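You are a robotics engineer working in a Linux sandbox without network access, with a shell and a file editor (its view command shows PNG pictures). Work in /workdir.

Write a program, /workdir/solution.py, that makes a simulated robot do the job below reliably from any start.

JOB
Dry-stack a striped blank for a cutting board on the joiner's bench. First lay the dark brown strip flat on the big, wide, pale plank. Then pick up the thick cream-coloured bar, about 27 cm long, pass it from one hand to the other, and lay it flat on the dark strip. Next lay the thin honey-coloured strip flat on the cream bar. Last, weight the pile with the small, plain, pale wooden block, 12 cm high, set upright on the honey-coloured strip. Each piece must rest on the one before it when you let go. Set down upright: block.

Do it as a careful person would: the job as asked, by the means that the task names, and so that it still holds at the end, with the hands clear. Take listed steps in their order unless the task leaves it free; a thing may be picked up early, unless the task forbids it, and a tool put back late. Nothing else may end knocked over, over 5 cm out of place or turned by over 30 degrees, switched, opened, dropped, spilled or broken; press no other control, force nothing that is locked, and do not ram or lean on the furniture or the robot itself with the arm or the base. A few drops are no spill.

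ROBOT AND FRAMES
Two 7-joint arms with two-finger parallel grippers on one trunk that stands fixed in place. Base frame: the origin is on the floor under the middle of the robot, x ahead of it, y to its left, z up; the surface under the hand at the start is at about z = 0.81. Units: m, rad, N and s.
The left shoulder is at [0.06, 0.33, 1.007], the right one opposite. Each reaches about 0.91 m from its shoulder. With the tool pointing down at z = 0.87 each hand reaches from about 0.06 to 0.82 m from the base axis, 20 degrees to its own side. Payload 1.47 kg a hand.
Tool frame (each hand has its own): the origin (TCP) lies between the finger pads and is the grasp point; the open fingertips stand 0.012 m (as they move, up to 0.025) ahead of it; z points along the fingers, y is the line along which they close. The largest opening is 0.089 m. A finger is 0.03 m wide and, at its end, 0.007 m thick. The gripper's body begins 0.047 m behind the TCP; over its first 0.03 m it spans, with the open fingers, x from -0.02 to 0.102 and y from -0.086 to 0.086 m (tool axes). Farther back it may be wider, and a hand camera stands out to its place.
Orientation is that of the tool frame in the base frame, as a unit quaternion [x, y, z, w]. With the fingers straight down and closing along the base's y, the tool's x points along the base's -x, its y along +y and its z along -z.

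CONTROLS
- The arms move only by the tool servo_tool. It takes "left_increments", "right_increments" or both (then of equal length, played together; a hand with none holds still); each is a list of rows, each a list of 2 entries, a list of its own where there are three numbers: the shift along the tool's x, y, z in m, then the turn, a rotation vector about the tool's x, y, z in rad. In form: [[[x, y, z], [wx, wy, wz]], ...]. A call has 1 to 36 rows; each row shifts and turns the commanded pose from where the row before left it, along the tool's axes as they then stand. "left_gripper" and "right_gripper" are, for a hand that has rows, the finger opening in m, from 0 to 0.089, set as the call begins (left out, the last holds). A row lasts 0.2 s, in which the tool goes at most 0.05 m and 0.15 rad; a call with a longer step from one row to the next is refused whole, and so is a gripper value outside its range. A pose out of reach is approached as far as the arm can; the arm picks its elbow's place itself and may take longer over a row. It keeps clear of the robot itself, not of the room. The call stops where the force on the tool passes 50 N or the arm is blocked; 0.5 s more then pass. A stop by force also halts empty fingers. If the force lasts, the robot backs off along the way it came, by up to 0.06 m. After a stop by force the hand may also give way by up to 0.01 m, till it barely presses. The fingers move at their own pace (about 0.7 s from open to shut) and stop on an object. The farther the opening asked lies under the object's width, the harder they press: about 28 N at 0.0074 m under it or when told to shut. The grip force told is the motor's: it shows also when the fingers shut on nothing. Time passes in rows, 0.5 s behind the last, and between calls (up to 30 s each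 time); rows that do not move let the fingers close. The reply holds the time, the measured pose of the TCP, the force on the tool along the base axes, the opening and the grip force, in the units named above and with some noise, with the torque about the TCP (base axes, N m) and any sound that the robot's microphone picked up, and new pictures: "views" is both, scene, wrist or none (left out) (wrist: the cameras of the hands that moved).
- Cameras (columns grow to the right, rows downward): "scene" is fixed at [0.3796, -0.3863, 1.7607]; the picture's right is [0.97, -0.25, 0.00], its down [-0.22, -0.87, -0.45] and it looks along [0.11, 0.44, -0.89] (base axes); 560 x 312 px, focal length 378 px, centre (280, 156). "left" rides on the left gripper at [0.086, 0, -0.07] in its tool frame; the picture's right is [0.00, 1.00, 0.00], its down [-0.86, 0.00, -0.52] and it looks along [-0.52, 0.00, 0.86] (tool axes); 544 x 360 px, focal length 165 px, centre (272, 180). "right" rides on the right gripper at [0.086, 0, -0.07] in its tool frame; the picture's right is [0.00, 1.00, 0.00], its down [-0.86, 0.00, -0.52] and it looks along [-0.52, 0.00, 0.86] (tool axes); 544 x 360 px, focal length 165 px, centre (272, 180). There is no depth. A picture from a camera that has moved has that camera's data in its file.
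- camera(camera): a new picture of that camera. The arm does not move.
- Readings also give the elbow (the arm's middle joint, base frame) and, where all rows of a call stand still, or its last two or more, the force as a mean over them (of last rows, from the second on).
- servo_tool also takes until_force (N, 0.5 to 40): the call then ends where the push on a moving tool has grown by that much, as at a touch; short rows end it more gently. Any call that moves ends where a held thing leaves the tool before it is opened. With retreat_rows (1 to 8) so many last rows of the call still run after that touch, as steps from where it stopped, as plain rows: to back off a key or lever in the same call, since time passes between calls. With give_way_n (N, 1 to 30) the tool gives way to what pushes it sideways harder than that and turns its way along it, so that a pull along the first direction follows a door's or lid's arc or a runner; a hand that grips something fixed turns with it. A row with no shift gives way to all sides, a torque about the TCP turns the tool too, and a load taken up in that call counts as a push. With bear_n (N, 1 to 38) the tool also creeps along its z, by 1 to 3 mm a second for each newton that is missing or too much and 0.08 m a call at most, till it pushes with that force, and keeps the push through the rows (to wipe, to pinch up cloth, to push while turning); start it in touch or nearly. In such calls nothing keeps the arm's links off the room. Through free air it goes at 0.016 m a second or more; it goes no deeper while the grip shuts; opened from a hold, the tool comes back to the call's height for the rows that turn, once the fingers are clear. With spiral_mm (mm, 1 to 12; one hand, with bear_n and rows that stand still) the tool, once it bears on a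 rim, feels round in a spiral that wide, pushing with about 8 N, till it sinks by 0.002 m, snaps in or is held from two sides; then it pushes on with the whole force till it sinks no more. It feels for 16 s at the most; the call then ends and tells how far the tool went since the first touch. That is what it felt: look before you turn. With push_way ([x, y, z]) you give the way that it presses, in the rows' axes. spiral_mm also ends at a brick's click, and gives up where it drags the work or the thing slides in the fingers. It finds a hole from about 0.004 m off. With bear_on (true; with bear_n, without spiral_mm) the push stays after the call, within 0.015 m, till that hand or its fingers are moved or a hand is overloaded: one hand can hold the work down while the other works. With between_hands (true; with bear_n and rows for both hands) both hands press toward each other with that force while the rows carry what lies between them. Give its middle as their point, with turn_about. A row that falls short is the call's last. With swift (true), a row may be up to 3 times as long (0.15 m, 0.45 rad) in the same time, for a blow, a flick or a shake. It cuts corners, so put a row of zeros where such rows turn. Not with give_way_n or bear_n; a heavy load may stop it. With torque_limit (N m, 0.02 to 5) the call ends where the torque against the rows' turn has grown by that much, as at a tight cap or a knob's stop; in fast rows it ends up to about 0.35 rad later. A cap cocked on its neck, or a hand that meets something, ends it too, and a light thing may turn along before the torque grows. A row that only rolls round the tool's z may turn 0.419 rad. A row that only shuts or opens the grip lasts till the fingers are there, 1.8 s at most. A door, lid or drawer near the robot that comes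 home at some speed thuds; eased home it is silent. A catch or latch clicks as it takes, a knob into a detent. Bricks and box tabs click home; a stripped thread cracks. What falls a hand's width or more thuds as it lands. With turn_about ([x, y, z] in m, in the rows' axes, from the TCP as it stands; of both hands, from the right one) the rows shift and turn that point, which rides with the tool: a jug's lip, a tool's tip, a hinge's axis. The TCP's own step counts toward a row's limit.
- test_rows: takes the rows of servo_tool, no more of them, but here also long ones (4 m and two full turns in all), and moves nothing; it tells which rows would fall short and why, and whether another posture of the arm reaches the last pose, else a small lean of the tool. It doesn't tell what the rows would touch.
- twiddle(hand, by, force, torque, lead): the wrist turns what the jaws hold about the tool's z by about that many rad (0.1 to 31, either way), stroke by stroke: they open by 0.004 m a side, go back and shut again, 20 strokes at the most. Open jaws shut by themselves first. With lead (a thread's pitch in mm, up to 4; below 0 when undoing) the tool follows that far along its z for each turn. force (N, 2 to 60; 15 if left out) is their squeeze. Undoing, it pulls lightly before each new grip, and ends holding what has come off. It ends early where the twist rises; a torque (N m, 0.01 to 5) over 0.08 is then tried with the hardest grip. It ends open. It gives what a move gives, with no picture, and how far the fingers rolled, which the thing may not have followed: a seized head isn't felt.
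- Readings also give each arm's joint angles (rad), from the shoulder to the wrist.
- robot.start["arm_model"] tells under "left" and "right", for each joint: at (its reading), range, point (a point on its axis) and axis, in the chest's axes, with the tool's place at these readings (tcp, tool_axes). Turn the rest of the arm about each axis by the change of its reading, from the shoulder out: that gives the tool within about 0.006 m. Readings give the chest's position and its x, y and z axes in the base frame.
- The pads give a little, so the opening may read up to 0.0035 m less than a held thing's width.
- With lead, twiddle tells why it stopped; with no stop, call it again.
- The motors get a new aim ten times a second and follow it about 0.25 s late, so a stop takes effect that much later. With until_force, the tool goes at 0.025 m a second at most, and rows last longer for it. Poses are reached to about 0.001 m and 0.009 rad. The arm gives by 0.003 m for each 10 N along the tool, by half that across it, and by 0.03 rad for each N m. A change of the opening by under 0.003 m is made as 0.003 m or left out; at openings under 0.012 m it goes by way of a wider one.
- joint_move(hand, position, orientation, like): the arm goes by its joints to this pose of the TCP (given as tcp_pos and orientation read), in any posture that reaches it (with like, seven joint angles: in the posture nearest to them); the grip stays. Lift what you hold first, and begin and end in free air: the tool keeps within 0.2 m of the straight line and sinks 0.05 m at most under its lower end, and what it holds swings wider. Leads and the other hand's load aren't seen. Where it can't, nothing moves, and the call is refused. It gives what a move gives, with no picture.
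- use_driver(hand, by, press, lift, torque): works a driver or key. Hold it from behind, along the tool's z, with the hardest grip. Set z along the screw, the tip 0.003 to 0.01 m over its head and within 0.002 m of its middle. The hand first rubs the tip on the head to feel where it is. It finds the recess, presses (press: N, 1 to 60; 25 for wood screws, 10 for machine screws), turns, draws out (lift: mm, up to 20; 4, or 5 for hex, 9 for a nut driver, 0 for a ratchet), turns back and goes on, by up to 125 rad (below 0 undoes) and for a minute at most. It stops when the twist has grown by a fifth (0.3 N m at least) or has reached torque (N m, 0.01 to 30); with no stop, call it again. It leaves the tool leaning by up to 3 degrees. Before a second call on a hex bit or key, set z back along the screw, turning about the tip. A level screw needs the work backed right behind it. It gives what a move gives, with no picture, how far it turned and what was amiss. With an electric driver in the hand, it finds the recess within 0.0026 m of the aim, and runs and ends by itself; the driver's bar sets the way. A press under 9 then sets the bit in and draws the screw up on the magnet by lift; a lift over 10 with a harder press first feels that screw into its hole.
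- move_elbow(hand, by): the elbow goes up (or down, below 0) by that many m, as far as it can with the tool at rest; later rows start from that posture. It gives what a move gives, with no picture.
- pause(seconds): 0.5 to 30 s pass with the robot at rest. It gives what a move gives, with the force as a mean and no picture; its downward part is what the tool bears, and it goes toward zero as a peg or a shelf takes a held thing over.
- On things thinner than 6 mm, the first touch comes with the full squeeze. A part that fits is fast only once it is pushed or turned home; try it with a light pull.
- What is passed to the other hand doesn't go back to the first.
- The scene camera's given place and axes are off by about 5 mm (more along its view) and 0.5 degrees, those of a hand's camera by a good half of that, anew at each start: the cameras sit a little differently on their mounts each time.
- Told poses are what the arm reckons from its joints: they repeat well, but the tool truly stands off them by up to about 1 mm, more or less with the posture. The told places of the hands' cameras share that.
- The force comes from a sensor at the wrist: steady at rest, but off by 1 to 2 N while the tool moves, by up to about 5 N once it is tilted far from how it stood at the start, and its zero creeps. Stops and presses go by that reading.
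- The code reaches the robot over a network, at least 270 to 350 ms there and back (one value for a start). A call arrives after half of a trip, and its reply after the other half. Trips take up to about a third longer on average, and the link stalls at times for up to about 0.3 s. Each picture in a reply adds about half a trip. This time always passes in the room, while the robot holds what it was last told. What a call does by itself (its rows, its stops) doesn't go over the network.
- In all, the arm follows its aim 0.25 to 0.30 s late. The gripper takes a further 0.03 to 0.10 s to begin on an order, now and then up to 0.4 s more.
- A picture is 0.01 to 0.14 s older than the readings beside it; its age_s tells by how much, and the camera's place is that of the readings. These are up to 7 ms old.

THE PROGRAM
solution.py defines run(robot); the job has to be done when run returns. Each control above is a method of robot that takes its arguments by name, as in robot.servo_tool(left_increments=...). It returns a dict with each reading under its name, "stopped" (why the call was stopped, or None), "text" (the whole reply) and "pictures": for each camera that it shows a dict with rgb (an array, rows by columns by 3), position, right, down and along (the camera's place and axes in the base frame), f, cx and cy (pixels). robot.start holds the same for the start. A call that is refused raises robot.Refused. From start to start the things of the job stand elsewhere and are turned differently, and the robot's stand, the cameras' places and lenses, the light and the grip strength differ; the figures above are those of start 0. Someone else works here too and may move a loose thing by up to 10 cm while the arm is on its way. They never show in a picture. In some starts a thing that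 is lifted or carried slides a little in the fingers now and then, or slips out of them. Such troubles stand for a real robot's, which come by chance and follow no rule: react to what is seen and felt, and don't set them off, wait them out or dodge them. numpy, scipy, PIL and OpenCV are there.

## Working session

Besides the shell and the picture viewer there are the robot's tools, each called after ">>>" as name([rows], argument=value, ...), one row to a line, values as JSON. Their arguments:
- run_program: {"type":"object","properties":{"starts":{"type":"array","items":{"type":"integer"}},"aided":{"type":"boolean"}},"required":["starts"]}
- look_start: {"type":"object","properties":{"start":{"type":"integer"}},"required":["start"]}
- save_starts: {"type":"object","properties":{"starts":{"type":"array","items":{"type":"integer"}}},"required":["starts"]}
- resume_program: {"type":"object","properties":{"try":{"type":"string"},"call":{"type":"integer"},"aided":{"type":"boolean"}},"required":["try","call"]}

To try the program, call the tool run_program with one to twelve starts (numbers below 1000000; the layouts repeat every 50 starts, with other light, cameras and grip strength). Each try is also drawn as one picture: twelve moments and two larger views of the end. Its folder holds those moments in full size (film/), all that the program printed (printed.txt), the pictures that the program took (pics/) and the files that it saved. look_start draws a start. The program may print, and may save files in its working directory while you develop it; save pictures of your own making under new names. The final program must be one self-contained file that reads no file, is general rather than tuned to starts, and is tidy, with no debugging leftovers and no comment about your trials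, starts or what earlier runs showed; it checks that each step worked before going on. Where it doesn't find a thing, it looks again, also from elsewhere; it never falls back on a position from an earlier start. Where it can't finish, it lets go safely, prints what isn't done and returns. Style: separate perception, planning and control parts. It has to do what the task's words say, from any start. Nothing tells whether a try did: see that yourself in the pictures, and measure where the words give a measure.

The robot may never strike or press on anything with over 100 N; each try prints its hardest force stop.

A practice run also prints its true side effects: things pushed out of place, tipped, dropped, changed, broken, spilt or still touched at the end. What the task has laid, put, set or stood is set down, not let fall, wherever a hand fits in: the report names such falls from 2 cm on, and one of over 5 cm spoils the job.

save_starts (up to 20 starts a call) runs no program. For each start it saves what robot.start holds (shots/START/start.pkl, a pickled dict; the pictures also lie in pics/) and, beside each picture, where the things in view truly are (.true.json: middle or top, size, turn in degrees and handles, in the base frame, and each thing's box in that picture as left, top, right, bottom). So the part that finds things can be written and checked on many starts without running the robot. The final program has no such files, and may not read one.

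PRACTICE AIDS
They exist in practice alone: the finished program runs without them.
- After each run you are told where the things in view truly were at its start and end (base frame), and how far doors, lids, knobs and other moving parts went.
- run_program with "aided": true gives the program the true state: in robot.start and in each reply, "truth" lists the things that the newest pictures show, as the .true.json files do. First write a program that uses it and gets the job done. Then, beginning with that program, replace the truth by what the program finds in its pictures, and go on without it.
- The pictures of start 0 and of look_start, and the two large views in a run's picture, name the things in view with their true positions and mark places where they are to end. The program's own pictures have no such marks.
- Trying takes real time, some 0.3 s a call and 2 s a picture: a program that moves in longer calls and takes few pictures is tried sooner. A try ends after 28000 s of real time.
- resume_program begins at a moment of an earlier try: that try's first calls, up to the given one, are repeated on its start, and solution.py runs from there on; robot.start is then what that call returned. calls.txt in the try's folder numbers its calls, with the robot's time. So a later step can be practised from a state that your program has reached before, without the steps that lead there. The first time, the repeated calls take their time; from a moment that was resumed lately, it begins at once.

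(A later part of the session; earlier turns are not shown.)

```bash
cd /workdir && sed -n 14,66p src/20_perception.py; cat src/50_job.py
```

```text
MOUNT_SPREAD = np.array([0.003, 0.003, 0.005, 0.006, 0.006, 0.006])


def lookup(image, pixels):
    """Bilinear samples of an image at an array of (column, row)."""
    flat = np.clip(pixels, -10, 1e4).astype(np.float32).reshape(-1, 2)
    padded = np.pad(flat, ((0, 256 - len(flat) % 256), (0, 0))).reshape(-1, 256, 2)
    values = cv2.remap(image, padded, None, cv2.INTER_LINEAR).reshape((-1,) + image.shape[2:])
    return values[:len(flat)].reshape(pixels.shape[:-1] + image.shape[2:])


def edge_tensor(colour):
    """Per pixel the xx, xy, yy of the colour gradient, scaled so that any clear edge peaks near one."""
    dx, dy = (cv2.Sobel(colour * CHANNEL_WEIGHTS, cv2.CV_32F, *order, scale=1 / 8) for order in ((1, 0), (0, 1)))
    tensor = np.dstack([(dx * dx).sum(axis=2), (dx * dy).sum(axis=2), (dy * dy).sum(axis=2)])
    strongest = cv2.dilate(np.sqrt(tensor[..., 0] + tensor[..., 2]), np.ones((5, 5), np.uint8))
    return tensor / (strongest[..., None] + 0.025) ** 2


def edge_strength(tensor, normals):
    """How strongly an edge runs across each normal, less what runs along it."""
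    x, y = normals[..., 0], normals[..., 1]
    across = tensor[..., 0] * x * x + 2 * tensor[..., 1] * x * y + tensor[..., 2] * y * y
    along = tensor[..., 0] + tensor[..., 2] - across
    return np.maximum(np.sqrt(np.maximum(across, 0.0)) - np.sqrt(np.maximum(along, 0.0)), 0.0)


class Camera:
    """What is learnt about one hand camera: how it really sits, and how it shows the plank's colour."""

    def __init__(self):
        self.mount = np.zeros(6)
        self.white = np.zeros(3, np.float32)


class View:
    """One picture, with the robot masked out of it."""

    def __init__(self, camera, picture, tool, opening, other_arm):
        self.camera = camera
        self.told = pose_of(picture["position"], Rotation.from_matrix(
            np.column_stack([picture[axis] for axis in ("right", "down", "along")])).as_matrix())
        self.f, self.middle = picture["f"], np.array([picture["cx"], picture["cy"]]) - 0.5
        logs = np.log(cv2.GaussianBlur(picture["rgb"].astype(np.float32), (0, 0), 0.7) + 4.0)
        self.colour = np.dstack([logs.mean(axis=2), logs[..., 0] - logs[..., 1], logs[..., 1] - logs[..., 2]])
        self.tints = cv2.GaussianBlur(self.colour @ TINT_AXES.T, (0, 0), 1.0)
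        self.edges = edge_tensor(self.colour)
        self.clear = self._without_robot(tool, opening, other_arm)

    @property
    def pose(self):
        return self.told @ twisted(np.eye(4), self.camera.mount)

# ======================================================================================
# The job. Each step starts and ends with both hands parked and is checked in fresh pictures.
# ======================================================================================

MAX_SETBACKS = 15
MAX_FUMBLES = 3             # after so many grasps tried, a piece is brought elsewhere first
SQUEEZE = 0.015             # the fingers are asked to shut this far under a piece's width
LAST_LOOK = 0.055           # the hand looks once more from this far before its grasp
LOST_WEIGHT = 0.8           # the hand bears so many newtons less when something else takes up its piece
TALLEST_CLUTTER = 0.14      # assumed everywhere until the bench has been surveyed

# Poses of the left hand as position, then heading, lean and spin; the right hand's are their mirror images.
SURVEY = [((0.40, 0.27, 1.10), (0, 0, 15)), ((0.47, 0.26, 1.09), (0, 0, 15)), ((0.45, 0.19, 1.07), (0, 0, 15)),
          ((0.50, 0.20, 1.04), (-15, 45, 180)), ((0.55, 0.19, 1.01), (-15, 45, 180)),
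          ((0.54, 0.12, 1.01), (-15, 45, 180))]
SURVEY_SHIFTS = np.array([(0.0, 0.0, 0.0), (-0.03, 0.10, 0.0), (-0.03, -0.10, 0.0)])    # on to the next after a miss
LOOKOUTS = [((-0.03, 0.27, 0.24), (0, 0, 0)), ((0.05, 0.22, 0.22), (0, 0, 0))]          # from the pile's foot
PARK = {"left": ((0.36, 0.56, 1.10), (0, 0, 60)), "right": ((0.36, 0.38, 1.10), (0, 0, 50))}


def station(hand, position, angles):
    side = SIDE[hand]
    return pose_of(np.multiply(position, (1, side, 1)), tool_rotation(*np.multiply(angles, (side, 1, side))))


def flush_with(box, support):
    return abs(box.bottom - support.top) < 0.004


def rests_on(box, support):
    """Whether a piece stands as it should, well within the top of its support."""
    off = np.abs((box.centre - support.centre) @ support.axes)[:2]
    overhang = np.abs((box.corners - support.centre) @ support.axes[:, 1]).max() - support.half[1]
    leeway = (0.2, 0.05) if support.piece is PLANK else (0.05, 0.012)
    return box.tilt < 0.05 and flush_with(box, support) and (off < leeway).all() and overhang < 0.03


class Job:
    def __init__(self, robot):
        self.body = Body(robot)
        self.cameras = {hand: Camera() for hand in HANDS}
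        self.front = NEAREST_BENCH_FRONT
        self.clutter = Clutter(BENCH_Z + TALLEST_CLUTTER)
        self.boxes = {}                 # where each piece that is not in a hand is believed to be
        self.held = {}                  # for a hand that holds a piece, that piece and the grasp
        self.laid = [PLANK]
        self.tried = []                 # tool poses of the grasps tried for the piece whose turn it is
        self.misses = 0                 # how often a survey has failed to show a piece for sure
        self.receiver = None            # the hand to which the bar has been passed

    # ---- looking

    def look(self, *hands):
        return [View(self.cameras[hand], self.body.picture(hand), self.body.pose(hand), self.body.opening(hand),
                     self.body.spheres(OTHER[hand])) for hand in hands]

    def in_hand(self, hand):
        piece, grasp = self.held[hand]
        return Box(piece, self.body.pose(hand) @ inverse(grasp.pose))

    def others(self, piece):
        boxes = [*self.boxes.values(), *(self.in_hand(hand) for hand in self.held)]
        return [box for box in boxes if box.piece is not piece]

    def tour(self, hand, stations, shift):
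        """Take a picture from each station that the empty hand gets to with ease, and park."""
        views = []
        for position, angles in stations:
            plan = plan_travel(self.rehearsal(hand), self.room(hand), [station(hand, position + shift, angles)])
            if plan.cost < 8.0:
                self.body.follow(hand, plan.path, FREE_PACE, **{f"{hand}_gripper": WIDE_OPEN})
                views += self.look(hand)
        self.park(hand)
        return views

    def take_stock(self):
        """Survey the bench, and learn anew where everything is and how much of the pile stands."""
        def require(piece, evidence):
            self.misses += not evidence.sure
            if not evidence.convincing:
                raise Trouble(f"the {piece.name} was not found")

        shift = SURVEY_SHIFTS[self.misses % len(SURVEY_SHIFTS)]
        views = [view for hand in HANDS for view in self.tour(hand, SURVEY, shift)]
        if not self.boxes:
            found = find_pieces(views, list(self.cameras.values()))
            for box in found:
                require(box.piece, weigh(box, views, [other for other in found if other is not box]))
            self.front, self.clutter = bench_front(views, found), Clutter.seen_in(views, found)
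            self.boxes = {box.piece: box for box in found}
            return
        self.follow_plank(views)
        for piece, below in zip(PILE[::-1], PILE[-2::-1]):
            require(piece, self.sight(piece, views, find_again))
            if piece in self.laid and not rests_on(self.boxes[piece], self.boxes[below]):
                self.laid.pop()
            if below in self.laid and flush_with(self.boxes[piece], self.boxes[below]):
                break                   # the rest is hidden under this piece

    def sight(self, piece, views, find=relocate):
        """Update a resting piece if the pictures show it, and give their evidence."""
        box, evidence = find(self.boxes[piece], views, self.others(piece))
        if evidence.convincing:
            self.boxes[piece] = box
        return evidence

    def follow_plank(self, views):
        """Update the plank; if it has been pushed, the pile has gone with it."""
        before = self.boxes[PLANK]
        if self.sight(PLANK, views).convincing and gap_between(before, self.boxes[PLANK]) > 0.015:
            push = self.boxes[PLANK].pose @ inverse(before.pose)
            self.boxes.update({piece: Box(piece, push @ self.boxes[piece].pose) for piece in self.laid[1:]})

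    def check_pile(self, hand, views, place):
        """Make sure of the top of the pile; where the carrying hand's view is poor, the other hand comes to look."""
        top, helper = self.laid[-1], OTHER[hand]
        box, evidence = nudge(self.boxes[top], views, self.others(top))
        if evidence.sure:
            self.boxes[top] = box
            return
        views = views + self.tour(helper, LOOKOUTS, np.array([place[0], SIDE[helper] * place[1], BENCH_Z]))
        self.follow_plank(views)
        evidence = self.sight(top, views)
        if evidence.seen > 0.3 and not evidence.convincing:
            raise Trouble("the pile is not as it was")

    def check_grip(self, hand, views):
        """Make sure that the hand still has its piece, and learn how that lies in the fingers."""
        piece, grasp = self.held[hand]
        if not self.body.holds(hand, grasp.width):
            raise Trouble(f"the {piece.name} left the {hand} hand")
        tool = self.body.pose(hand)
        box, evidence = gripped(self.in_hand(hand), tool, views, self.others(piece))
        if evidence.convincing:
            self.held[hand] = piece, replace(grasp, pose=inverse(box.pose) @ tool)

    # ---- planning

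    def rehearsal(self, hand):
        return Rehearsal(self.body.arms[hand], [self.body.joints(hand)], [self.body.pose(hand)], [0.0])

    def room(self, hand, other_arm=True):
        columns = [sphere for arm in self.body.arms.values() for sphere in arm.column]
        boxes = [*self.boxes.values(), *(self.in_hand(holder) for holder in self.held if holder != hand)]
        return Room(self.front, self.clutter, boxes, [*columns, *(self.body.spheres(OTHER[hand]) if other_arm else [])])

    def spots(self, box):
        support = self.boxes[self.laid[-1]]
        shift = 0.0
        if support.piece is PLANK:
            shift = -np.sign(support.axes[1, 0]) * np.clip(support.centre[1] - 0.18, 0.0, 0.12)
        return spots_on(support, box, shift)

    def choose_grasp(self, box, hands, spots, offer, to_beat):
        """The hand that takes a resting piece best, and its plan; no hand if none does it for less than `to_beat`."""
        chosen, best = None, Plan(to_beat)
        for hand in sorted(hands, key=lambda name: -SIDE[name] * box.centre[1]):
            room = self.room(hand)
            plan = plan_pick(self.rehearsal(hand), hand, room, room.without(box.piece), box, spots, self.tried, offer,
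                             to_beat=best.cost)
            if plan.grasp:
                chosen, best = hand, plan
        return chosen, best

    # ---- moving

    def park(self, hand):
        """Draw the hand out to its side, turned as is easiest, and there bring the arm into its home posture."""
        home, axes = station(hand, *PARK[hand]), self.body.pose(hand)[:3, :3]
        hanging = turn(swing_between(axes[:, 2], -UP)) @ axes
        goals = [home, pose_of(home[:3, 3], hanging), pose_of(home[:3, 3], axes)]
        plan = plan_travel(self.rehearsal(hand), self.room(hand), goals)
        if plan.cost >= HOPELESS:
            raise Trouble(f"the {hand} hand has no clear way out")
        self.body.follow(hand, plan.path, FREE_PACE, **{f"{hand}_gripper": WIDE_OPEN})
        self.body.unwind(hand, home)

    def close_in(self, hand, grasp, box, track):
        """Come down the fingers' way onto a grasp, with a last look on the way, and shut the fingers."""
        stand_off = self.body.pose(hand)
        self.body.set_fingers(hand, grasp.opening)
        try:
            self.body.go(hand, backed(box.pose @ grasp.pose, LAST_LOOK), CLOSE_PACE)
            box = track(self.look(hand))
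            self.body.go(hand, backed(box.pose @ grasp.pose, LAST_LOOK - 0.005), CLOSE_PACE)
            if self.body.feel_towards(hand, box.pose @ grasp.pose, 0.004):
                raise Trouble(f"the {hand} hand touched something on its way to the {box.piece.name}")
            self.body.set_fingers(hand, grasp.width - SQUEEZE)
            if not self.body.holds(hand, grasp.width):
                self.body.set_fingers(hand, grasp.opening)
                raise Trouble(f"the {hand} hand missed the {box.piece.name}")
        except Trouble:
            self.body.go(hand, stand_off, CLOSE_PACE)
            raise
        self.held[hand] = box.piece, replace(grasp, pose=inverse(box.pose) @ self.body.pose(hand))

    def release(self, hand):
        _, grasp = self.held.pop(hand)
        self.body.set_fingers(hand, grasp.opening)
        with suppress(Trouble):         # the way on is planned from wherever the hand gets to
            self.body.go(hand, backed(self.body.pose(hand), grasp.stand_off), CLOSE_PACE)

    def approach(self, hand, plan, piece, **options):
        """Follow a plan's path to a resting piece, and make sure that it still lies there."""
        self.body.follow(hand, plan.path, FREE_PACE, **options)
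        box, evidence = relocate(self.boxes[piece], self.look(hand), self.others(piece))
        if not evidence.convincing or gap_between(box, self.boxes[piece]) > 0.015:
            raise Trouble(f"the {piece.name} is not where it was")
        self.boxes[piece] = box

    def take(self, hand, plan, piece):
        """Carry out a planned grasp on a resting piece, and lift it."""
        def track(views):
            box, evidence = nudge(self.boxes[piece], views, self.others(piece))
            if not evidence.convincing:
                raise Trouble(f"the {piece.name} is no longer under the hand")
            return box

        self.tried.append(self.boxes[piece].pose @ plan.grasp.pose)
        self.approach(hand, plan, piece)
        self.close_in(hand, plan.grasp, self.boxes[piece], track)
        del self.boxes[piece]
        self.body.go(hand, shifted(self.body.pose(hand), LIFT * UP), CLOSE_PACE / 2)
        self.check_grip(hand, self.look(hand))

    def carry(self, hand, spots, offer=False):
        """Bring the held piece beside one of the spots."""
        plan = plan_put(self.rehearsal(hand), hand, self.room(hand), *self.held[hand], spots, offer)
        if plan.cost >= HOPELESS:
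            raise Trouble(f"there is no clear way to carry the {self.held[hand][0].name}")
        self.body.follow(hand, plan.path, CARRY_PACE)

    def turn_round(self, box):
        """Lay a toppled piece in the open, turned so that a hand can stand it up. Tells whether that was done."""
        if box.vertical == 2:
            return False
        spots = spots_in_the_open(box, self.room(HANDS[0]).without(box.piece))
        hand, plan = self.choose_grasp(box, HANDS, spots, False, AWKWARD)
        if hand is None:
            return False
        self.take(hand, plan, box.piece)
        self.carry(hand, spots)
        self.let_go()
        return True

    def draw_out(self, box):
        """Press the fingertips on a low piece and draw it into the open. Tells whether that was done."""
        if box.top > BENCH_Z + 0.08 or box.bottom > self.boxes[PLANK].top + 0.004:
            return False
        shift = roomier_shift(box, self.room(HANDS[0], other_arm=False).without(box.piece))
        hand, plan = min(((hand, plan_drag(self.rehearsal(hand), self.room(hand), box, shift)) for hand in HANDS),
                         key=lambda pair: pair[1].cost)
        if plan.cost > AWKWARD:
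            return False
        self.approach(hand, plan, box.piece, **{f"{hand}_gripper": DRAG_OPENING})
        if not self.body.feel_towards(hand, shifted(self.body.pose(hand), -(DRAG_HOVER + 0.008) * UP), 0.002):
            raise Trouble(f"the fingertips missed the {box.piece.name}")
        self.body.rub(hand, shift, DRAG_HOVER)
        self.boxes[box.piece] = box.at(shifted(box.pose, shift))
        self.park(hand)
        return True

    def pick(self, piece, hands, offer=False):
        """Take a piece with the hand that does it best, and give that hand. An awkward piece is moved first."""
        def choose(to_beat):
            return self.choose_grasp(self.boxes[piece], hands, self.spots(self.boxes[piece]), offer, to_beat)

        hand, plan = choose(AWKWARD)
        if hand is None or len(self.tried) >= MAX_FUMBLES:
            if self.turn_round(self.boxes[piece]) or self.draw_out(self.boxes[piece]):
                self.tried.clear()
                self.take_stock()
                hand = None
        if hand is None:
            hand, plan = choose(HOPELESS)
        if hand is None:
            raise Trouble(f"there is no clear way to take the {piece.name}")
        self.take(hand, plan, piece)
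        return hand

    def pass_over(self, giver):
        """Let the other hand take the piece in the air, then take the first hand away."""
        taker, (piece, _) = OTHER[giver], self.held[giver]

        def track(views):
            self.check_grip(giver, views + self.look(giver))
            return self.in_hand(giver)

        box = track(self.look(taker))
        for _ in range(3):
            planned = box
            plan = plan_pick(self.rehearsal(taker), taker, self.room(taker), self.room(taker, False).without(piece),
                             planned, self.spots(planned), self.tried, lift=0.0)
            if not plan.grasp:
                raise Trouble(f"the {taker} hand has no clear way to the {piece.name}")
            self.tried.append(planned.pose @ plan.grasp.pose)
            self.body.follow(taker, plan.path, FREE_PACE)
            box = track(self.look(taker))
            if gap_between(box, planned) < 0.015:
                self.close_in(taker, plan.grasp, box, track)
                self.receiver = taker
                self.release(giver)
                self.park(giver)
                return taker
        raise Trouble(f"the {piece.name} does not keep still")

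    def put(self, hand):
        """Set the held piece down on the pile, by sight and then by touch."""
        piece, _ = self.held[hand]

        def place():
            now = self.in_hand(hand)
            return max(self.spots(now), key=lambda spot: np.trace(spot.target[:3, :3].T @ now.axes)).target

        def aim(height):
            return shifted(place() @ self.held[hand][1].pose, height * UP)

        self.carry(hand, self.spots(self.in_hand(hand)))
        expected = place()[:3, 3]
        views = self.look(*HANDS)
        self.check_grip(hand, views)
        self.check_pile(hand, views, expected)
        if np.linalg.norm(place()[:3, 3] - expected) > 0.02:
            self.carry(hand, self.spots(self.in_hand(hand)))
        unsupported = self.body.upward_force(hand)
        self.body.go(hand, aim(HOVER), CLOSE_PACE)
        if self.body.upward_force(hand) > unsupported + LOST_WEIGHT:
            raise Trouble(f"the {piece.name} has sunk in the fingers")
        self.check_grip(hand, self.look(hand))
        self.body.go(hand, aim(HOVER), CLOSE_PACE / 2)
        if not self.body.feel_towards(hand, aim(-0.012), 0.0012):
            raise Trouble(f"the {piece.name} met no support")
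        self.boxes[piece] = settled(self.in_hand(hand), self.others(piece))
        self.release(hand)

    def lay(self, piece):
        if piece is BAR and self.receiver is None:
            giver = self.pick(piece, HANDS, offer=True)
            self.carry(giver, self.spots(self.in_hand(giver)), offer=True)
            hand = self.pass_over(giver)
        else:
            hand = self.pick(piece, [self.receiver] if piece is BAR else HANDS)
        self.put(hand)
        self.laid.append(piece)
        views = self.look(hand)
        self.park(hand)
        views += self.look(*HANDS)
        self.follow_plank(views)
        if not (self.sight(piece, views).sure and rests_on(self.boxes[piece], self.boxes[self.laid[-2]])):
            raise Trouble(f"the {piece.name} is not seen to rest as it should")
        self.tried.clear()

    def let_go(self):
        """Whatever went wrong: set down what is still held, and park."""
        for hand, (piece, grasp) in list(self.held.items()):
            still_held = self.body.holds(hand, grasp.width)
            if still_held:
                depth = self.in_hand(hand).bottom - BENCH_Z + 0.005
                self.body.feel_towards(hand, shifted(self.body.pose(hand), -depth * UP), 0.003)
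            self.boxes[piece] = settled(self.in_hand(hand), self.others(piece))
            if still_held:
                self.release(hand)
            self.held.pop(hand, None)
        for hand in HANDS:
            self.park(hand)

    def run(self):
        for _ in range(MAX_SETBACKS):
            try:
                self.take_stock()
                while len(self.laid) < len(PILE):
                    self.lay(PILE[len(self.laid)])
                    print(f"The {self.laid[-1].name} is laid.")
                return
            except Trouble as trouble:
                print(f"Setback: {trouble}.")
            try:
                self.let_go()
            except Trouble as trouble:
                print(f"Setback while letting go: {trouble}.")
        print("Not done:", ", ".join(piece.name for piece in PILE[len(self.laid):]) or "the last check")


def run(robot):
    Job(robot).run()
```

```bash
cd /workdir && cat src/30_planning.py src/40_control.py
```

```text
# ======================================================================================
# Planning. Many ways to make a move are rehearsed on a model of the arm; the cheapest is taken.
# A cost near 1 means "close to something"; beyond HOPELESS a move is not made.
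# ======================================================================================

HOPELESS = 25.0
FREE_TRAVEL = 0.7           # about what a journey costs with nothing in its way
LIFT = 0.026
CAMERA_GAZE = unit(np.array([-0.52, 0.0, 0.86]))
SLACKS = (0.008, 0.013, 0.021, 0.034)       # by how much the fingers may be wider open than a piece is wide
HOVER = 0.018               # a piece waits this far over its place for a last look
AWKWARD = 10.0              # a piece that costs more to take is first brought into the open
OPEN_SETBACK = 0.18         # the open part of the bench lies about this far behind its front edge
DRAG_OPENING, DRAG_HOVER = 0.02, 0.04

SCOUTING = [(0.47, 0.07)]                                               # first routes draw back to an x, and rise
SEARCHING = list(product((np.inf, 0.52, 0.44), (0.0, 0.03, 0.07, 0.13)))
WAYPOINT_SPREAD = np.array([0.04, 0.04, 0.02, 0.15, 0.08, 0.08, 0.08])  # position, share of the turn made, extra tilt


class Room:
    """What one arm has to keep clear of."""

    def __init__(self, front, clutter, boxes, robot_spheres):
        self.clutter, self.boxes, self.robot_spheres = clutter, list(boxes), np.float32(robot_spheres)
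        self.front, self.rack, self.wall = front, front + RACK_SETBACK, front + BENCH_DEPTH

    def without(self, piece):
        room = copy(self)
        room.boxes = [box for box in self.boxes if box.piece is not piece]
        return room

    def robot_distance(self, points):
        centres, radii = self.robot_spheres[:, :3], self.robot_spheres[:, 3]
        powers = (centres ** 2).sum(axis=1) - (radii + 0.04) ** 2 - np.float32(2 * points.reshape(-1, 3)) @ centres.T
        nearest = powers.argmin(axis=1).reshape(points.shape[:-1])
        return np.linalg.norm(points - centres[nearest], axis=-1) - radii[nearest]

    def crowding(self, spheres, margin):
        """Cost of each set of spheres. A sphere wants room by its size, and `margin` at the least.

        Spheres without size are a load, whose middle wants to stay well over the bench.
        """
        points, radii = spheres[..., :3], spheres[..., 3]
        x, z = points[..., 0], points[..., 2]
        solid = z - BENCH_Z
        for box in self.boxes:
            low = z - radii < box.top + 0.03
            solid[low] = np.minimum(solid[low], box.distance(points[low]))
        rack = np.hypot(np.maximum(self.rack - x, 0.0), np.maximum(RACK_Z - z, 0.0))
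        clutter = np.minimum(self.clutter.distance(points), self.wall - x)
        *tight, near = ((1 - (distance - radii) / wanted).max(axis=-1, initial=0.0) for distance, wanted in (
            (solid, np.clip(0.6 * radii, margin, 0.03)), (rack, 0.015), (self.robot_distance(points), 0.02),
            (clutter, 0.03)))
        brink = ((self.front + 0.11 - x) * (radii == 0)).sum(axis=-1) / np.maximum((radii == 0).sum(axis=-1), 1)
        return (sum(2 * share ** 2 + 30 * np.maximum(share - 1, 0.0) for share in tight) + 1.5 * near ** 4
                + 15 * np.clip(brink, 0.0, 0.15))


def straight_paths(starts, goals, steps=4):
    shares = np.linspace(0.0, 1.0, steps + 1)
    turns = turn_vector(transposed(starts[:, :3, :3]) @ goals[:, :3, :3])
    return pose_of(starts[:, None, :3, 3] + shares[:, None] * (goals - starts)[:, None, :3, 3],
                   starts[:, None, :3, :3] @ turn(shares[:, None] * turns[:, None]))


def plain_routes(starts, goals, limit, rise):
    """Six waypoints each: rise, draw back, cross over while turning, reach out, come down."""
    routes = np.zeros((len(goals), 6, 7))
    routes[:, :3, :3], routes[:, 3:, :3], routes[:, 3:, 3] = starts[:, None, :3, 3], goals[:, None, :3, 3], 1.0
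    routes[:, 1:5, 2] = np.maximum(routes[:, 1:5, 2], routes[..., 2].min(axis=1, keepdims=True) + rise)
    routes[:, 2:4, 0] = np.minimum(routes[:, 2:4, 0], limit)
    return routes


def varied(routes, count, rng):
    """Variants of each route, with a run of its inner waypoints moved at random."""
    shape = (len(routes), count, 1)
    first, last = np.sort(rng.integers(1, 5, (2, *shape)), axis=0)
    moved = (np.arange(6) >= first) & (np.arange(6) <= last)
    moves = rng.normal(size=(*shape, 7)) * (rng.random((*shape, 7)) < 0.4) * 3.0 ** rng.uniform(-1, 1, (*shape, 1))
    return routes[:, None] + moved[..., None] * moves * WAYPOINT_SPREAD


def route_paths(starts, goals, axes, long_way, routes, spacing):
    """Evenly spaced poses along routes. The tool turns about one of its own axes while that axis swings over."""
    starts, goals = starts[:, :3, :3], goals[:, :3, :3]
    swing = swing_between((starts @ axes[..., None])[..., 0], (goals @ axes[..., None])[..., 0])
    twist = np.sum(turn_vector(transposed(starts) @ turn(-swing) @ goals) * axes, axis=-1)
    twist = (twist - long_way * 2 * np.pi * np.sign(twist))[:, None] * axes
    legs = np.diff(routes, axis=1)
    turning = np.linalg.norm(np.hstack([swing, twist]), axis=1, keepdims=True) * np.abs(legs[..., 3])
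    efforts = np.linalg.norm(legs[..., :3], axis=2) + 0.12 * (turning + np.linalg.norm(legs[..., 4:], axis=2)) + 1e-9
    marks = np.cumsum(efforts, axis=1)
    reached = np.linspace(0.0, marks[:, -1], int(np.median(marks[:, -1]) / spacing) + 4, axis=1)
    points = routes[:, :1] + np.clip(1 + (reached[..., None] - marks[:, None]) / efforts[:, None], 0.0, 1.0) @ legs
    share = points[..., 3:4]
    return pose_of(points[..., :3], turn(points[..., 4:]) @ turn(share * swing[:, None]) @ starts[:, None]
                   @ turn(share * twist[:, None]))


class Rehearsal:
    """Many imagined copies of one arm, each making its own moves and summing their cost."""

    def __init__(self, arm, joints, poses, costs):
        self.arm, self.joints, self.poses, self.costs = arm, np.array(joints), np.array(poses), np.array(costs, float)

    def take(self, index):
        return Rehearsal(self.arm, self.joints[index], self.poses[index], self.costs[index])

    def along(self, paths, room, bulk, margin, bounds=HOPELESS):
        """Follow the paths; `bulk` has for each copy the spheres of hand and load in the tool frame.

        A copy gives up when its cost passes its bound, and pays for the steps that it leaves out.
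        """
        worst = np.zeros(len(paths))
        for step in range(1, paths.shape[1]):
            live = self.costs + worst < bounds
            self.costs[~live] += 1.0
            if not live.any():
                continue
            poses = paths[live, step]
            joints, miss = self.arm.follow(self.joints[live], poses)
            crowding = 0.0 if room is None else room.crowding(
                np.hstack([placed_spheres(poses, bulk[live]), self.arm.spheres(joints)]), margin)
            way = (np.linalg.norm(poses[:, :3, 3] - paths[live, step - 1, :3, 3], axis=1)
                   + 0.06 * np.abs(joints - self.joints[live]).sum(axis=1))
            self.costs[live] += way * (0.5 + 3 * crowding)
            worst[live] = np.maximum(worst[live], 0.5 * crowding + self.arm.strain(joints, miss))
            self.joints[live] = joints
        self.costs, self.poses = self.costs + worst, paths[:, -1]

    def straight(self, goals, room, bulk, margin=0.003):
        self.along(straight_paths(self.poses, goals), room, bulk, margin)

    def travel(self, goals, room, bulk, patience, axes=UP, ways=(0, 1)):
        """Go to the goals, turning the short or the long way round, and give the paths.

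        The routes are bettered till `patience` rounds in a row bring little. With no patience the way is
        only scouted: it tests the arm's joints, but not the room.
        """
        before, rng = self.take(slice(None)), np.random.default_rng(0)
        active, axes = np.arange(len(goals)), np.broadcast_to(axes, (len(goals), 3))
        routes = np.stack([plain_routes(self.poses, goals, *kind) for kind in (SEARCHING if patience else SCOUTING)], 1)
        ways = np.broadcast_to(ways, (len(goals), np.shape(ways)[-1]))
        routes, ways = np.repeat(routes, ways.shape[1], axis=1), np.tile(ways, routes.shape[1])
        self.costs, self.poses = np.full(len(goals), np.inf), goals
        paths, best_routes, best_ways = [None] * len(goals), routes[:, 0].copy(), ways[:, 0].copy()
        record, idle_rounds = np.inf, 0
        while True:
            index = np.repeat(active, routes.shape[1])
            trials, routes, ways = before.take(index), routes.reshape(-1, 6, 7), ways.ravel()
            tried = route_paths(trials.poses, goals[index], axes[index], ways, routes, 0.025 if patience else 0.06)
            trials.along(tried, room if patience else None, bulk[index], 0.02, np.minimum(self.costs[index], HOPELESS))
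            winners = trials.costs.reshape(len(active), -1).argmin(axis=1) + np.searchsorted(index, active)
            for k, best in zip(active, winners):
                if trials.costs[best] <= self.costs[k]:
                    self.costs[k], self.joints[k] = trials.costs[best], trials.joints[best]
                    paths[k], best_routes[k], best_ways[k] = tried[best], routes[best], ways[best]
            active = np.flatnonzero(before.costs + FREE_TRAVEL < min(self.costs.min(), HOPELESS))
            idle_rounds += 1
            if self.costs.min() < 0.9 * record:
                record, idle_rounds = self.costs.min(), 0
            if not len(active) or idle_rounds >= patience:
                return paths
            variants = 96 // len(active) + 1
            routes, ways = varied(best_routes[active], variants, rng), np.repeat(best_ways[active], variants)


@dataclass(frozen=True, eq=False)
class Grasp:
    """A way to take a piece."""
    pose: np.ndarray            # of the tool, in the piece's frame
    width: float
    opening: float              # of the fingers as they come
    stand_off: float            # the hand comes and goes by a point this far back along its fingers
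    cost: float


@dataclass(frozen=True, eq=False)
class Spot:
    """Where a piece is to end, and a pose beside and over that from which its support shows."""
    target: np.ndarray
    beside: np.ndarray
    cost: float


def grasp_options(box):
    """Grasps across each narrow level side, anywhere along the piece, at any lean, with the camera either way."""
    for vertical, closing in product(np.flatnonzero(np.abs(box.axes[2]) > 0.5), (0, 1)):
        width, height = 2 * box.half[closing], box.half[vertical]
        if closing == vertical or width > WIDE_OPEN - 0.015:
            continue
        up, across = np.eye(3)[vertical] * np.sign(box.axes[2, vertical]), np.eye(3)[closing]
        along = np.cross(across, up)
        length, tall = np.abs(along) @ box.half, height > 0.04
        slope = abs(box.axes[2, closing] / box.axes[2, vertical])       # of a piece that leans sideways
        offsets = [offset for offset in (0.0, 0.02, 0.035, 0.05, 0.065, 0.085, 0.1) if offset < length - 0.018]
        leans = np.radians([0, 15, 30, 42, 54, 66, 78] if tall else [0, 12, 24, 34, 44, 52])
        for offset, lean, facing, stand_off, slack in product(
                {*offsets, *-np.array(offsets)}, {*leans, *-leans}, (1, -1), (0.12, 0.06), SLACKS):
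            fingers = np.sin(lean) * along - np.cos(lean) * up
            lowest = 0.0025 - height + fingertip_depth(width) * np.cos(lean) + 0.015 * abs(np.sin(lean))
            position = offset * along + max(lowest + slope * (slack / 2 + 0.007), height - 0.033) * up
            if tall:
                position -= fingers * max(0.0, np.abs(fingers) @ box.half + fingers @ position - 0.032)
            rotation = np.column_stack([np.cross(facing * across, fingers), facing * across, fingers])
            opening = min(width + slack, WIDE_OPEN)
            gaze = np.arccos(-up @ rotation @ CAMERA_GAZE)
            cost = (offset / 0.06) ** 2 + 0.35 * lean ** 2 + 0.006 / (opening - width) + 2 * max(gaze - 0.85, 0.0) ** 2
            yield Grasp(pose_of(position, rotation), width, opening, stand_off, cost + 0.05 / stand_off - 0.4)


def spots_on(support, box, shift=0.0):
    """The ways to set a piece on the middle of a support, or `shift` along it. Only the block may stand across."""
    axes = support.level_axes
    centre = (support.centre + shift * axes[:, 0]) * (1, 1, 0) + (support.top + box.half[2]) * UP
    spots = []
    for quarters, side in product(range(0, 4, 1 if box.piece is BLOCK else 2), (1, -1)):
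        target = pose_of(centre, yaw_turn(quarters * np.pi / 2) @ axes)
        spots.append(Spot(target, shifted(target, side * 0.08 * axes[:, 1] + 0.03 * UP), 0.6 * (quarters % 2)))
    return spots


def spots_in_the_open(box, room):
    """Ways to lay a toppled piece on the clearest part of the bench's front, with its top towards the robot."""
    places = np.array([(room.front + OPEN_SETBACK, y, BENCH_Z + box.half[box.vertical])
                       for y in np.arange(-0.3, 0.3, 0.02)])
    clearance = np.min([thing.distance(places) for thing in (room.clutter, *room.boxes)], axis=0)
    place = places[np.argmax(np.minimum(clearance, 0.13) - 0.1 * np.abs(places[:, 1]))]
    turns = np.radians([120, 160, 200, 240]) - np.arctan2(box.axes[1, 2], box.axes[0, 2])
    return [Spot(target, shifted(target, 0.03 * UP), 0.0) for target in pose_of(place, yaw_turn(turns) @ box.level_axes)]


def intrusion(grasp, spot, hand):
    """Cost of a hand that offers a piece at this spot reaching into the other hand's half of it."""
    spheres = placed_spheres(grasp.pose, hand_spheres(grasp.opening))
    towards_other = -SIDE[hand] * np.sign(spot.target[1, 0])
    return 300 * max(0.0, (towards_other * spheres[:, 0] + spheres[:, 3]).max() + 0.012)


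def rehearse_put(rehearsal, room, piece, grasps, spots, offer, patience):
    """Carry the pieces beside their spots and, unless they are to be offered, set them down. Gives the paths."""
    poses = np.array([grasp.pose for grasp in grasps])
    rim = np.pad(Box(piece, np.eye(4)).edge_points(0.035)[0], ((0, 0), (0, 1)))
    loaded = np.hstack([[hand_spheres(grasp.width) for grasp in grasps], placed_spheres(inverse(poses), rim)])
    empty = np.array([hand_spheres(grasp.opening) for grasp in grasps])
    paths = rehearsal.travel(np.array([spot.beside for spot in spots]) @ poses, room, loaded, patience, poses[:, 2, :3])
    if not offer:
        targets = np.array([spot.target for spot in spots]) @ poses
        rehearsal.straight(shifted(targets, HOVER * UP), room, loaded, margin=0.008)
        rehearsal.straight(targets, room, empty)
    rehearsal.straight(backed(rehearsal.poses, [[grasp.stand_off] for grasp in grasps]), room, empty)
    return paths


@dataclass(frozen=True, eq=False)
class Plan:
    """A rehearsed move: its cost, its first path, and the grasp that it was rehearsed with."""
    cost: float
    path: np.ndarray = None
    grasp: Grasp = None


def plan_travel(start, room, goals):
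    """The way of an empty hand to one of the goals; the earlier ones are preferred."""
    rehearsal = start.take([0] * len(goals))
    rehearsal.costs += np.arange(len(goals))
    paths = rehearsal.travel(np.array(goals), room, np.array([hand_spheres(WIDE_OPEN)] * len(goals)), patience=8)
    return Plan(rehearsal.costs.min(), paths[rehearsal.costs.argmin()])


def plan_put(start, hand, room, piece, grasp, spots, offer=False):
    def rehearse(chosen, patience):
        rehearsal = start.take([0] * len(chosen))
        rehearsal.costs += [spots[k].cost + offer * intrusion(grasp, spots[k], hand) for k in chosen]
        paths = rehearse_put(rehearsal, room, piece, [grasp] * len(chosen), [spots[k] for k in chosen], offer, patience)
        return rehearsal.costs, paths

    costs, paths = rehearse(np.argsort(rehearse(range(len(spots)), 0)[0])[:4], 12)
    return Plan(costs.min(), paths[costs.argmin()], grasp)


def plan_pick(start, hand, room, later_room, box, spots, tried, offer=False, lift=LIFT, to_beat=HOPELESS):
    """The best grasp for taking a piece to one of the spots, and the path to where the hand looks at it.

    Grasps are sifted thrice: by the hand's room alone, by scouting with the arm, and by a full rehearsal.
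    Those like the tool poses in `tried` count as worse.
    """
    def at_a_glance(poses, room):
        wrists = np.linalg.norm(backed(poses, 0.247)[:, :3, 3] - start.arm.shoulder, axis=1)
        return room.crowding(placed_spheres(poses, bulk), 0.003) + 100 * ((wrists > 0.715) | (wrists < 0.15))

    def rehearse(chosen, patience):
        which, where, long_way = np.unravel_index(chosen, guesses.shape)
        rehearsal = start.take([0] * len(chosen))
        rehearsal.costs += costs[which, where]
        paths = rehearsal.travel(stand_offs[which], room, bulk[which], patience, ways=long_way[:, None])
        rehearsal.straight(holds[which], room, bulk[which])
        rehearsal.straight(shifted(rehearsal.poses, lift * UP), later_room, bulk[which])
        rehearse_put(rehearsal, later_room, box.piece, [grasps[k] for k in which], [spots[k] for k in where],
                     offer, patience)
        return [Plan(*parts) for parts in zip(rehearsal.costs, paths, [grasps[k] for k in which])]

    grasps = list(grasp_options(box))
    poses = np.array([grasp.pose for grasp in grasps])
    bulk = np.array([hand_spheres(grasp.opening) for grasp in grasps])
    holds = box.pose @ poses
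    stand_offs = backed(holds, [[grasp.stand_off] for grasp in grasps])
    costs = np.array([[grasp.cost + spot.cost + (offer and intrusion(grasp, spot, hand)) for spot in spots]
                      for grasp in grasps])
    for pose in tried:
        costs += 2 * np.exp(-np.linalg.norm((holds - pose) * (4, 4, 4, 30), axis=(1, 2)))[:, None]
    guesses = costs + (at_a_glance(holds, room) + at_a_glance(stand_offs, room))[:, None] + np.column_stack(
        [at_a_glance((spot.beside if offer else spot.target) @ poses, later_room) for spot in spots])
    by_opening = guesses.reshape(-1, len(SLACKS), len(spots))
    by_opening[by_opening > by_opening.min(axis=1, keepdims=True)] = np.inf
    guesses = np.dstack([guesses, guesses])                 # turning the short way round, and the long way

    scouted = np.full(guesses.size, np.inf)
    for batch in np.array_split(np.argsort(guesses, axis=None, kind="stable"), guesses.size // 200 + 1):
        if guesses.flat[batch[0]] > min(to_beat, scouted.min() + 1.0):
            break
        scouted[batch] = [plan.cost for plan in rehearse(batch, 0)]
    best = Plan(to_beat)
    for batch in np.argsort(scouted)[:24].reshape(-1, 4):
        if scouted[batch[0]] > best.cost - 0.6:
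            break
        best = min([best, *rehearse(batch, 8)], key=lambda plan: plan.cost)
    return best


def roomier_shift(box, room):
    """The slide, clear all the way and rather towards the robot, after which a flat piece is easiest to take."""
    grasps = sorted(grasp_options(box), key=lambda grasp: grasp.cost)[:60]
    hands = placed_spheres(box.pose @ [grasp.pose for grasp in grasps],
                           np.array([hand_spheres(grasp.opening) for grasp in grasps]))
    rim = transform(box.pose, box.edge_points(0.01)[0])
    rim = rim[rim[:, 2] > box.centre[2]]

    def cost(shift):
        swept = rim + np.linspace(0.3, 1.0, 5)[:, None, None] * shift
        clearance = min(thing.distance(swept).min() for thing in (room.clutter, *room.boxes))
        return (room.crowding(hands + (*shift, 0.0), 0.003).min() + 400 * max(0.012 - clearance, 0.0)
                + 8 * np.linalg.norm((box.centre + shift)[:2] - (room.front + OPEN_SETBACK, -0.1)))

    headings = yaw_turn(np.radians(np.arange(0, 360, 15)))[:, :, 0]
    return min((heading * length for heading, length in product(headings, (0.03, 0.06, 0.1))), key=cost)


def plan_drag(start, room, box, shift):
    """The path to where the fingertips hover over a flat piece, to press on its middle and draw it by `shift`."""
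    def rehearse(presses, patience):
        rehearsal, bulk = start.take([0] * len(presses)), np.array([hand_spheres(DRAG_OPENING)] * len(presses))
        paths = rehearsal.travel(shifted(presses, DRAG_HOVER * UP), room, bulk, patience)
        for step in (0.0, shift, shift + DRAG_HOVER * UP):
            rehearsal.straight(shifted(presses, step), room.without(box.piece), bulk)
        return rehearsal.costs, paths

    axes = np.array([tool_rotation(*angles) for angles in product(range(-90, 91, 30), (15, 35, 55), (0, 180))])
    lowest_corner = fingertip_depth(DRAG_OPENING) * axes[..., 2] - 0.015 * np.sign(axes[:, 2, :1]) * axes[..., 0]
    presses = pose_of(box.centre + box.half[box.vertical] * UP - lowest_corner, axes)
    costs, paths = rehearse(presses[np.argsort(rehearse(presses, 0)[0])[:6]], 8)
    return Plan(costs.min(), paths[costs.argmin()])


# ======================================================================================
# Control. Paths become rows for the servo; touches, grips and pictures are single calls.
# ======================================================================================

FREE_PACE, CARRY_PACE, CLOSE_PACE = 0.035, 0.025, 0.012     # metres a row; a row may turn four times that in radians
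TOUCH_FORCE, RUB_FORCE = 5.0, 10.0
STILL = [[0.0, 0.0, 0.0], [0.0, 0.0, 0.0]]


def eased(path, pace):
    """Cut a path into calls, each a stack of poses, one for a row, that starts and ends slowly."""
    shifts = np.diff(path[:, :3, 3], axis=0)
    turns = turn_vector(transposed(path[:-1, :3, :3]) @ path[1:, :3, :3])
    efforts = np.maximum(np.linalg.norm(shifts, axis=1), np.linalg.norm(turns, axis=1) / 4) / pace + 1e-9
    marks = np.append(0.0, np.cumsum(efforts))
    calls = int(np.ceil(marks[-1] / 34))
    rows = int(np.ceil(marks[-1] / calls)) + 2
    speeds = np.minimum(3, np.minimum(np.arange(1, rows + 1), np.arange(rows, 0, -1)))
    for call in range(calls):
        reached = (call + np.cumsum(speeds) / speeds.sum()) * marks[-1] / calls
        k = np.minimum(np.searchsorted(marks, reached) - 1, len(efforts) - 1)
        shares = ((reached - marks[k]) / efforts[k])[:, None]
        yield pose_of(path[k, :3, 3] + shares * shifts[k], path[k, :3, :3] @ turn(shares * turns[k]))


class Body:
    """The robot: its latest readings, and the moves that the job is made of."""

    def __init__(self, robot):
        self.robot, self.readings = robot, robot.start
        self.arms = {hand: Arm(hand, robot.start) for hand in HANDS}

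    def pose(self, hand):
        return pose_of(self.readings[f"{hand}_tcp_pos"],
                       Rotation.from_quat(self.readings[f"{hand}_orientation"]).as_matrix())

    def joints(self, hand):
        return np.array(self.readings[f"{hand}_joint angles"])

    def opening(self, hand):
        return float(np.clip(self.readings[f"{hand}_opening"], 0.0, WIDE_OPEN))

    def upward_force(self, hand):
        return self.readings[f"{hand}_contact_force"][2]

    def spheres(self, hand):
        return np.concatenate([self.arms[hand].spheres(self.joints(hand)),
                               placed_spheres(self.pose(hand), hand_spheres(self.opening(hand)))])

    def picture(self, hand):
        return self.robot.camera(camera=hand)["pictures"][hand]

    def follow(self, hand, path, pace, **options):
        """Move along a path; any stop or shortfall is trouble."""
        for poses in eased(path, pace):
            stopped = self._servo(hand, poses, **options)
            if stopped:
                raise Trouble(f"the {hand} hand was stopped: {stopped}")
            if np.linalg.norm(self.pose(hand)[:3, 3] - poses[-1, :3, 3]) > 0.006:
                raise Trouble(f"the {hand} hand fell short of its goal")

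    def go(self, hand, goal, pace, **options):
        self.follow(hand, np.array([self.pose(hand), goal]), pace, **options)

    def unwind(self, hand, goal):
        """Go by the joints to a pose in free air, in a posture like that of the start, if the robot can."""
        with suppress(self.robot.Refused):
            self.readings = self.robot.joint_move(
                hand=hand, position=goal[:3, 3].tolist(), like=list(self.robot.start[f"{hand}_joint angles"]),
                orientation=Rotation.from_matrix(goal[:3, :3]).as_quat().tolist())

    def feel_towards(self, hand, goal, pace):
        """Move straight towards a goal till something is touched. Tells whether something was."""
        return any(self._servo(hand, poses, until_force=TOUCH_FORCE)
                   for poses in eased(np.array([self.pose(hand), goal]), pace))

    def rub(self, hand, shift, lift):
        """From a touch, move level by `shift` while bearing down, then rise by `lift`."""
        pose = self.pose(hand)
        bearing = {"bear_n": RUB_FORCE, "push_way": (-pose[2, :3]).tolist()}
        self._servo(hand, np.array([pose] * 3), **bearing)
        for step, options in ((shift, bearing), (lift * UP, {})):
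            with suppress(Trouble):     # under load the hand lags behind its aim
                self.go(hand, shifted(self.pose(hand), step), CLOSE_PACE / 2, **options)

    def set_fingers(self, hand, opening):
        self._call(**{f"{hand}_increments": [STILL], f"{hand}_gripper": float(np.clip(opening, 0.0, WIDE_OPEN))})

    def holds(self, hand, width):
        return -0.005 < self.opening(hand) - width < 0.003

    def _servo(self, hand, poses, **options):
        before = np.concatenate([self.pose(hand)[None], poses[:-1]])
        steps = inverse(before) @ poses
        rows = np.stack([steps[:, :3, 3], turn_vector(steps[:, :3, :3])], axis=1)
        return self._call(**{f"{hand}_increments": rows.tolist()}, **options)

    def _call(self, **arguments):
        try:
            self.readings = self.robot.servo_tool(**arguments)
        except self.robot.Refused as refusal:
            raise Trouble(f"a move was refused: {refusal}") from refusal
        return self.readings["stopped"]
```

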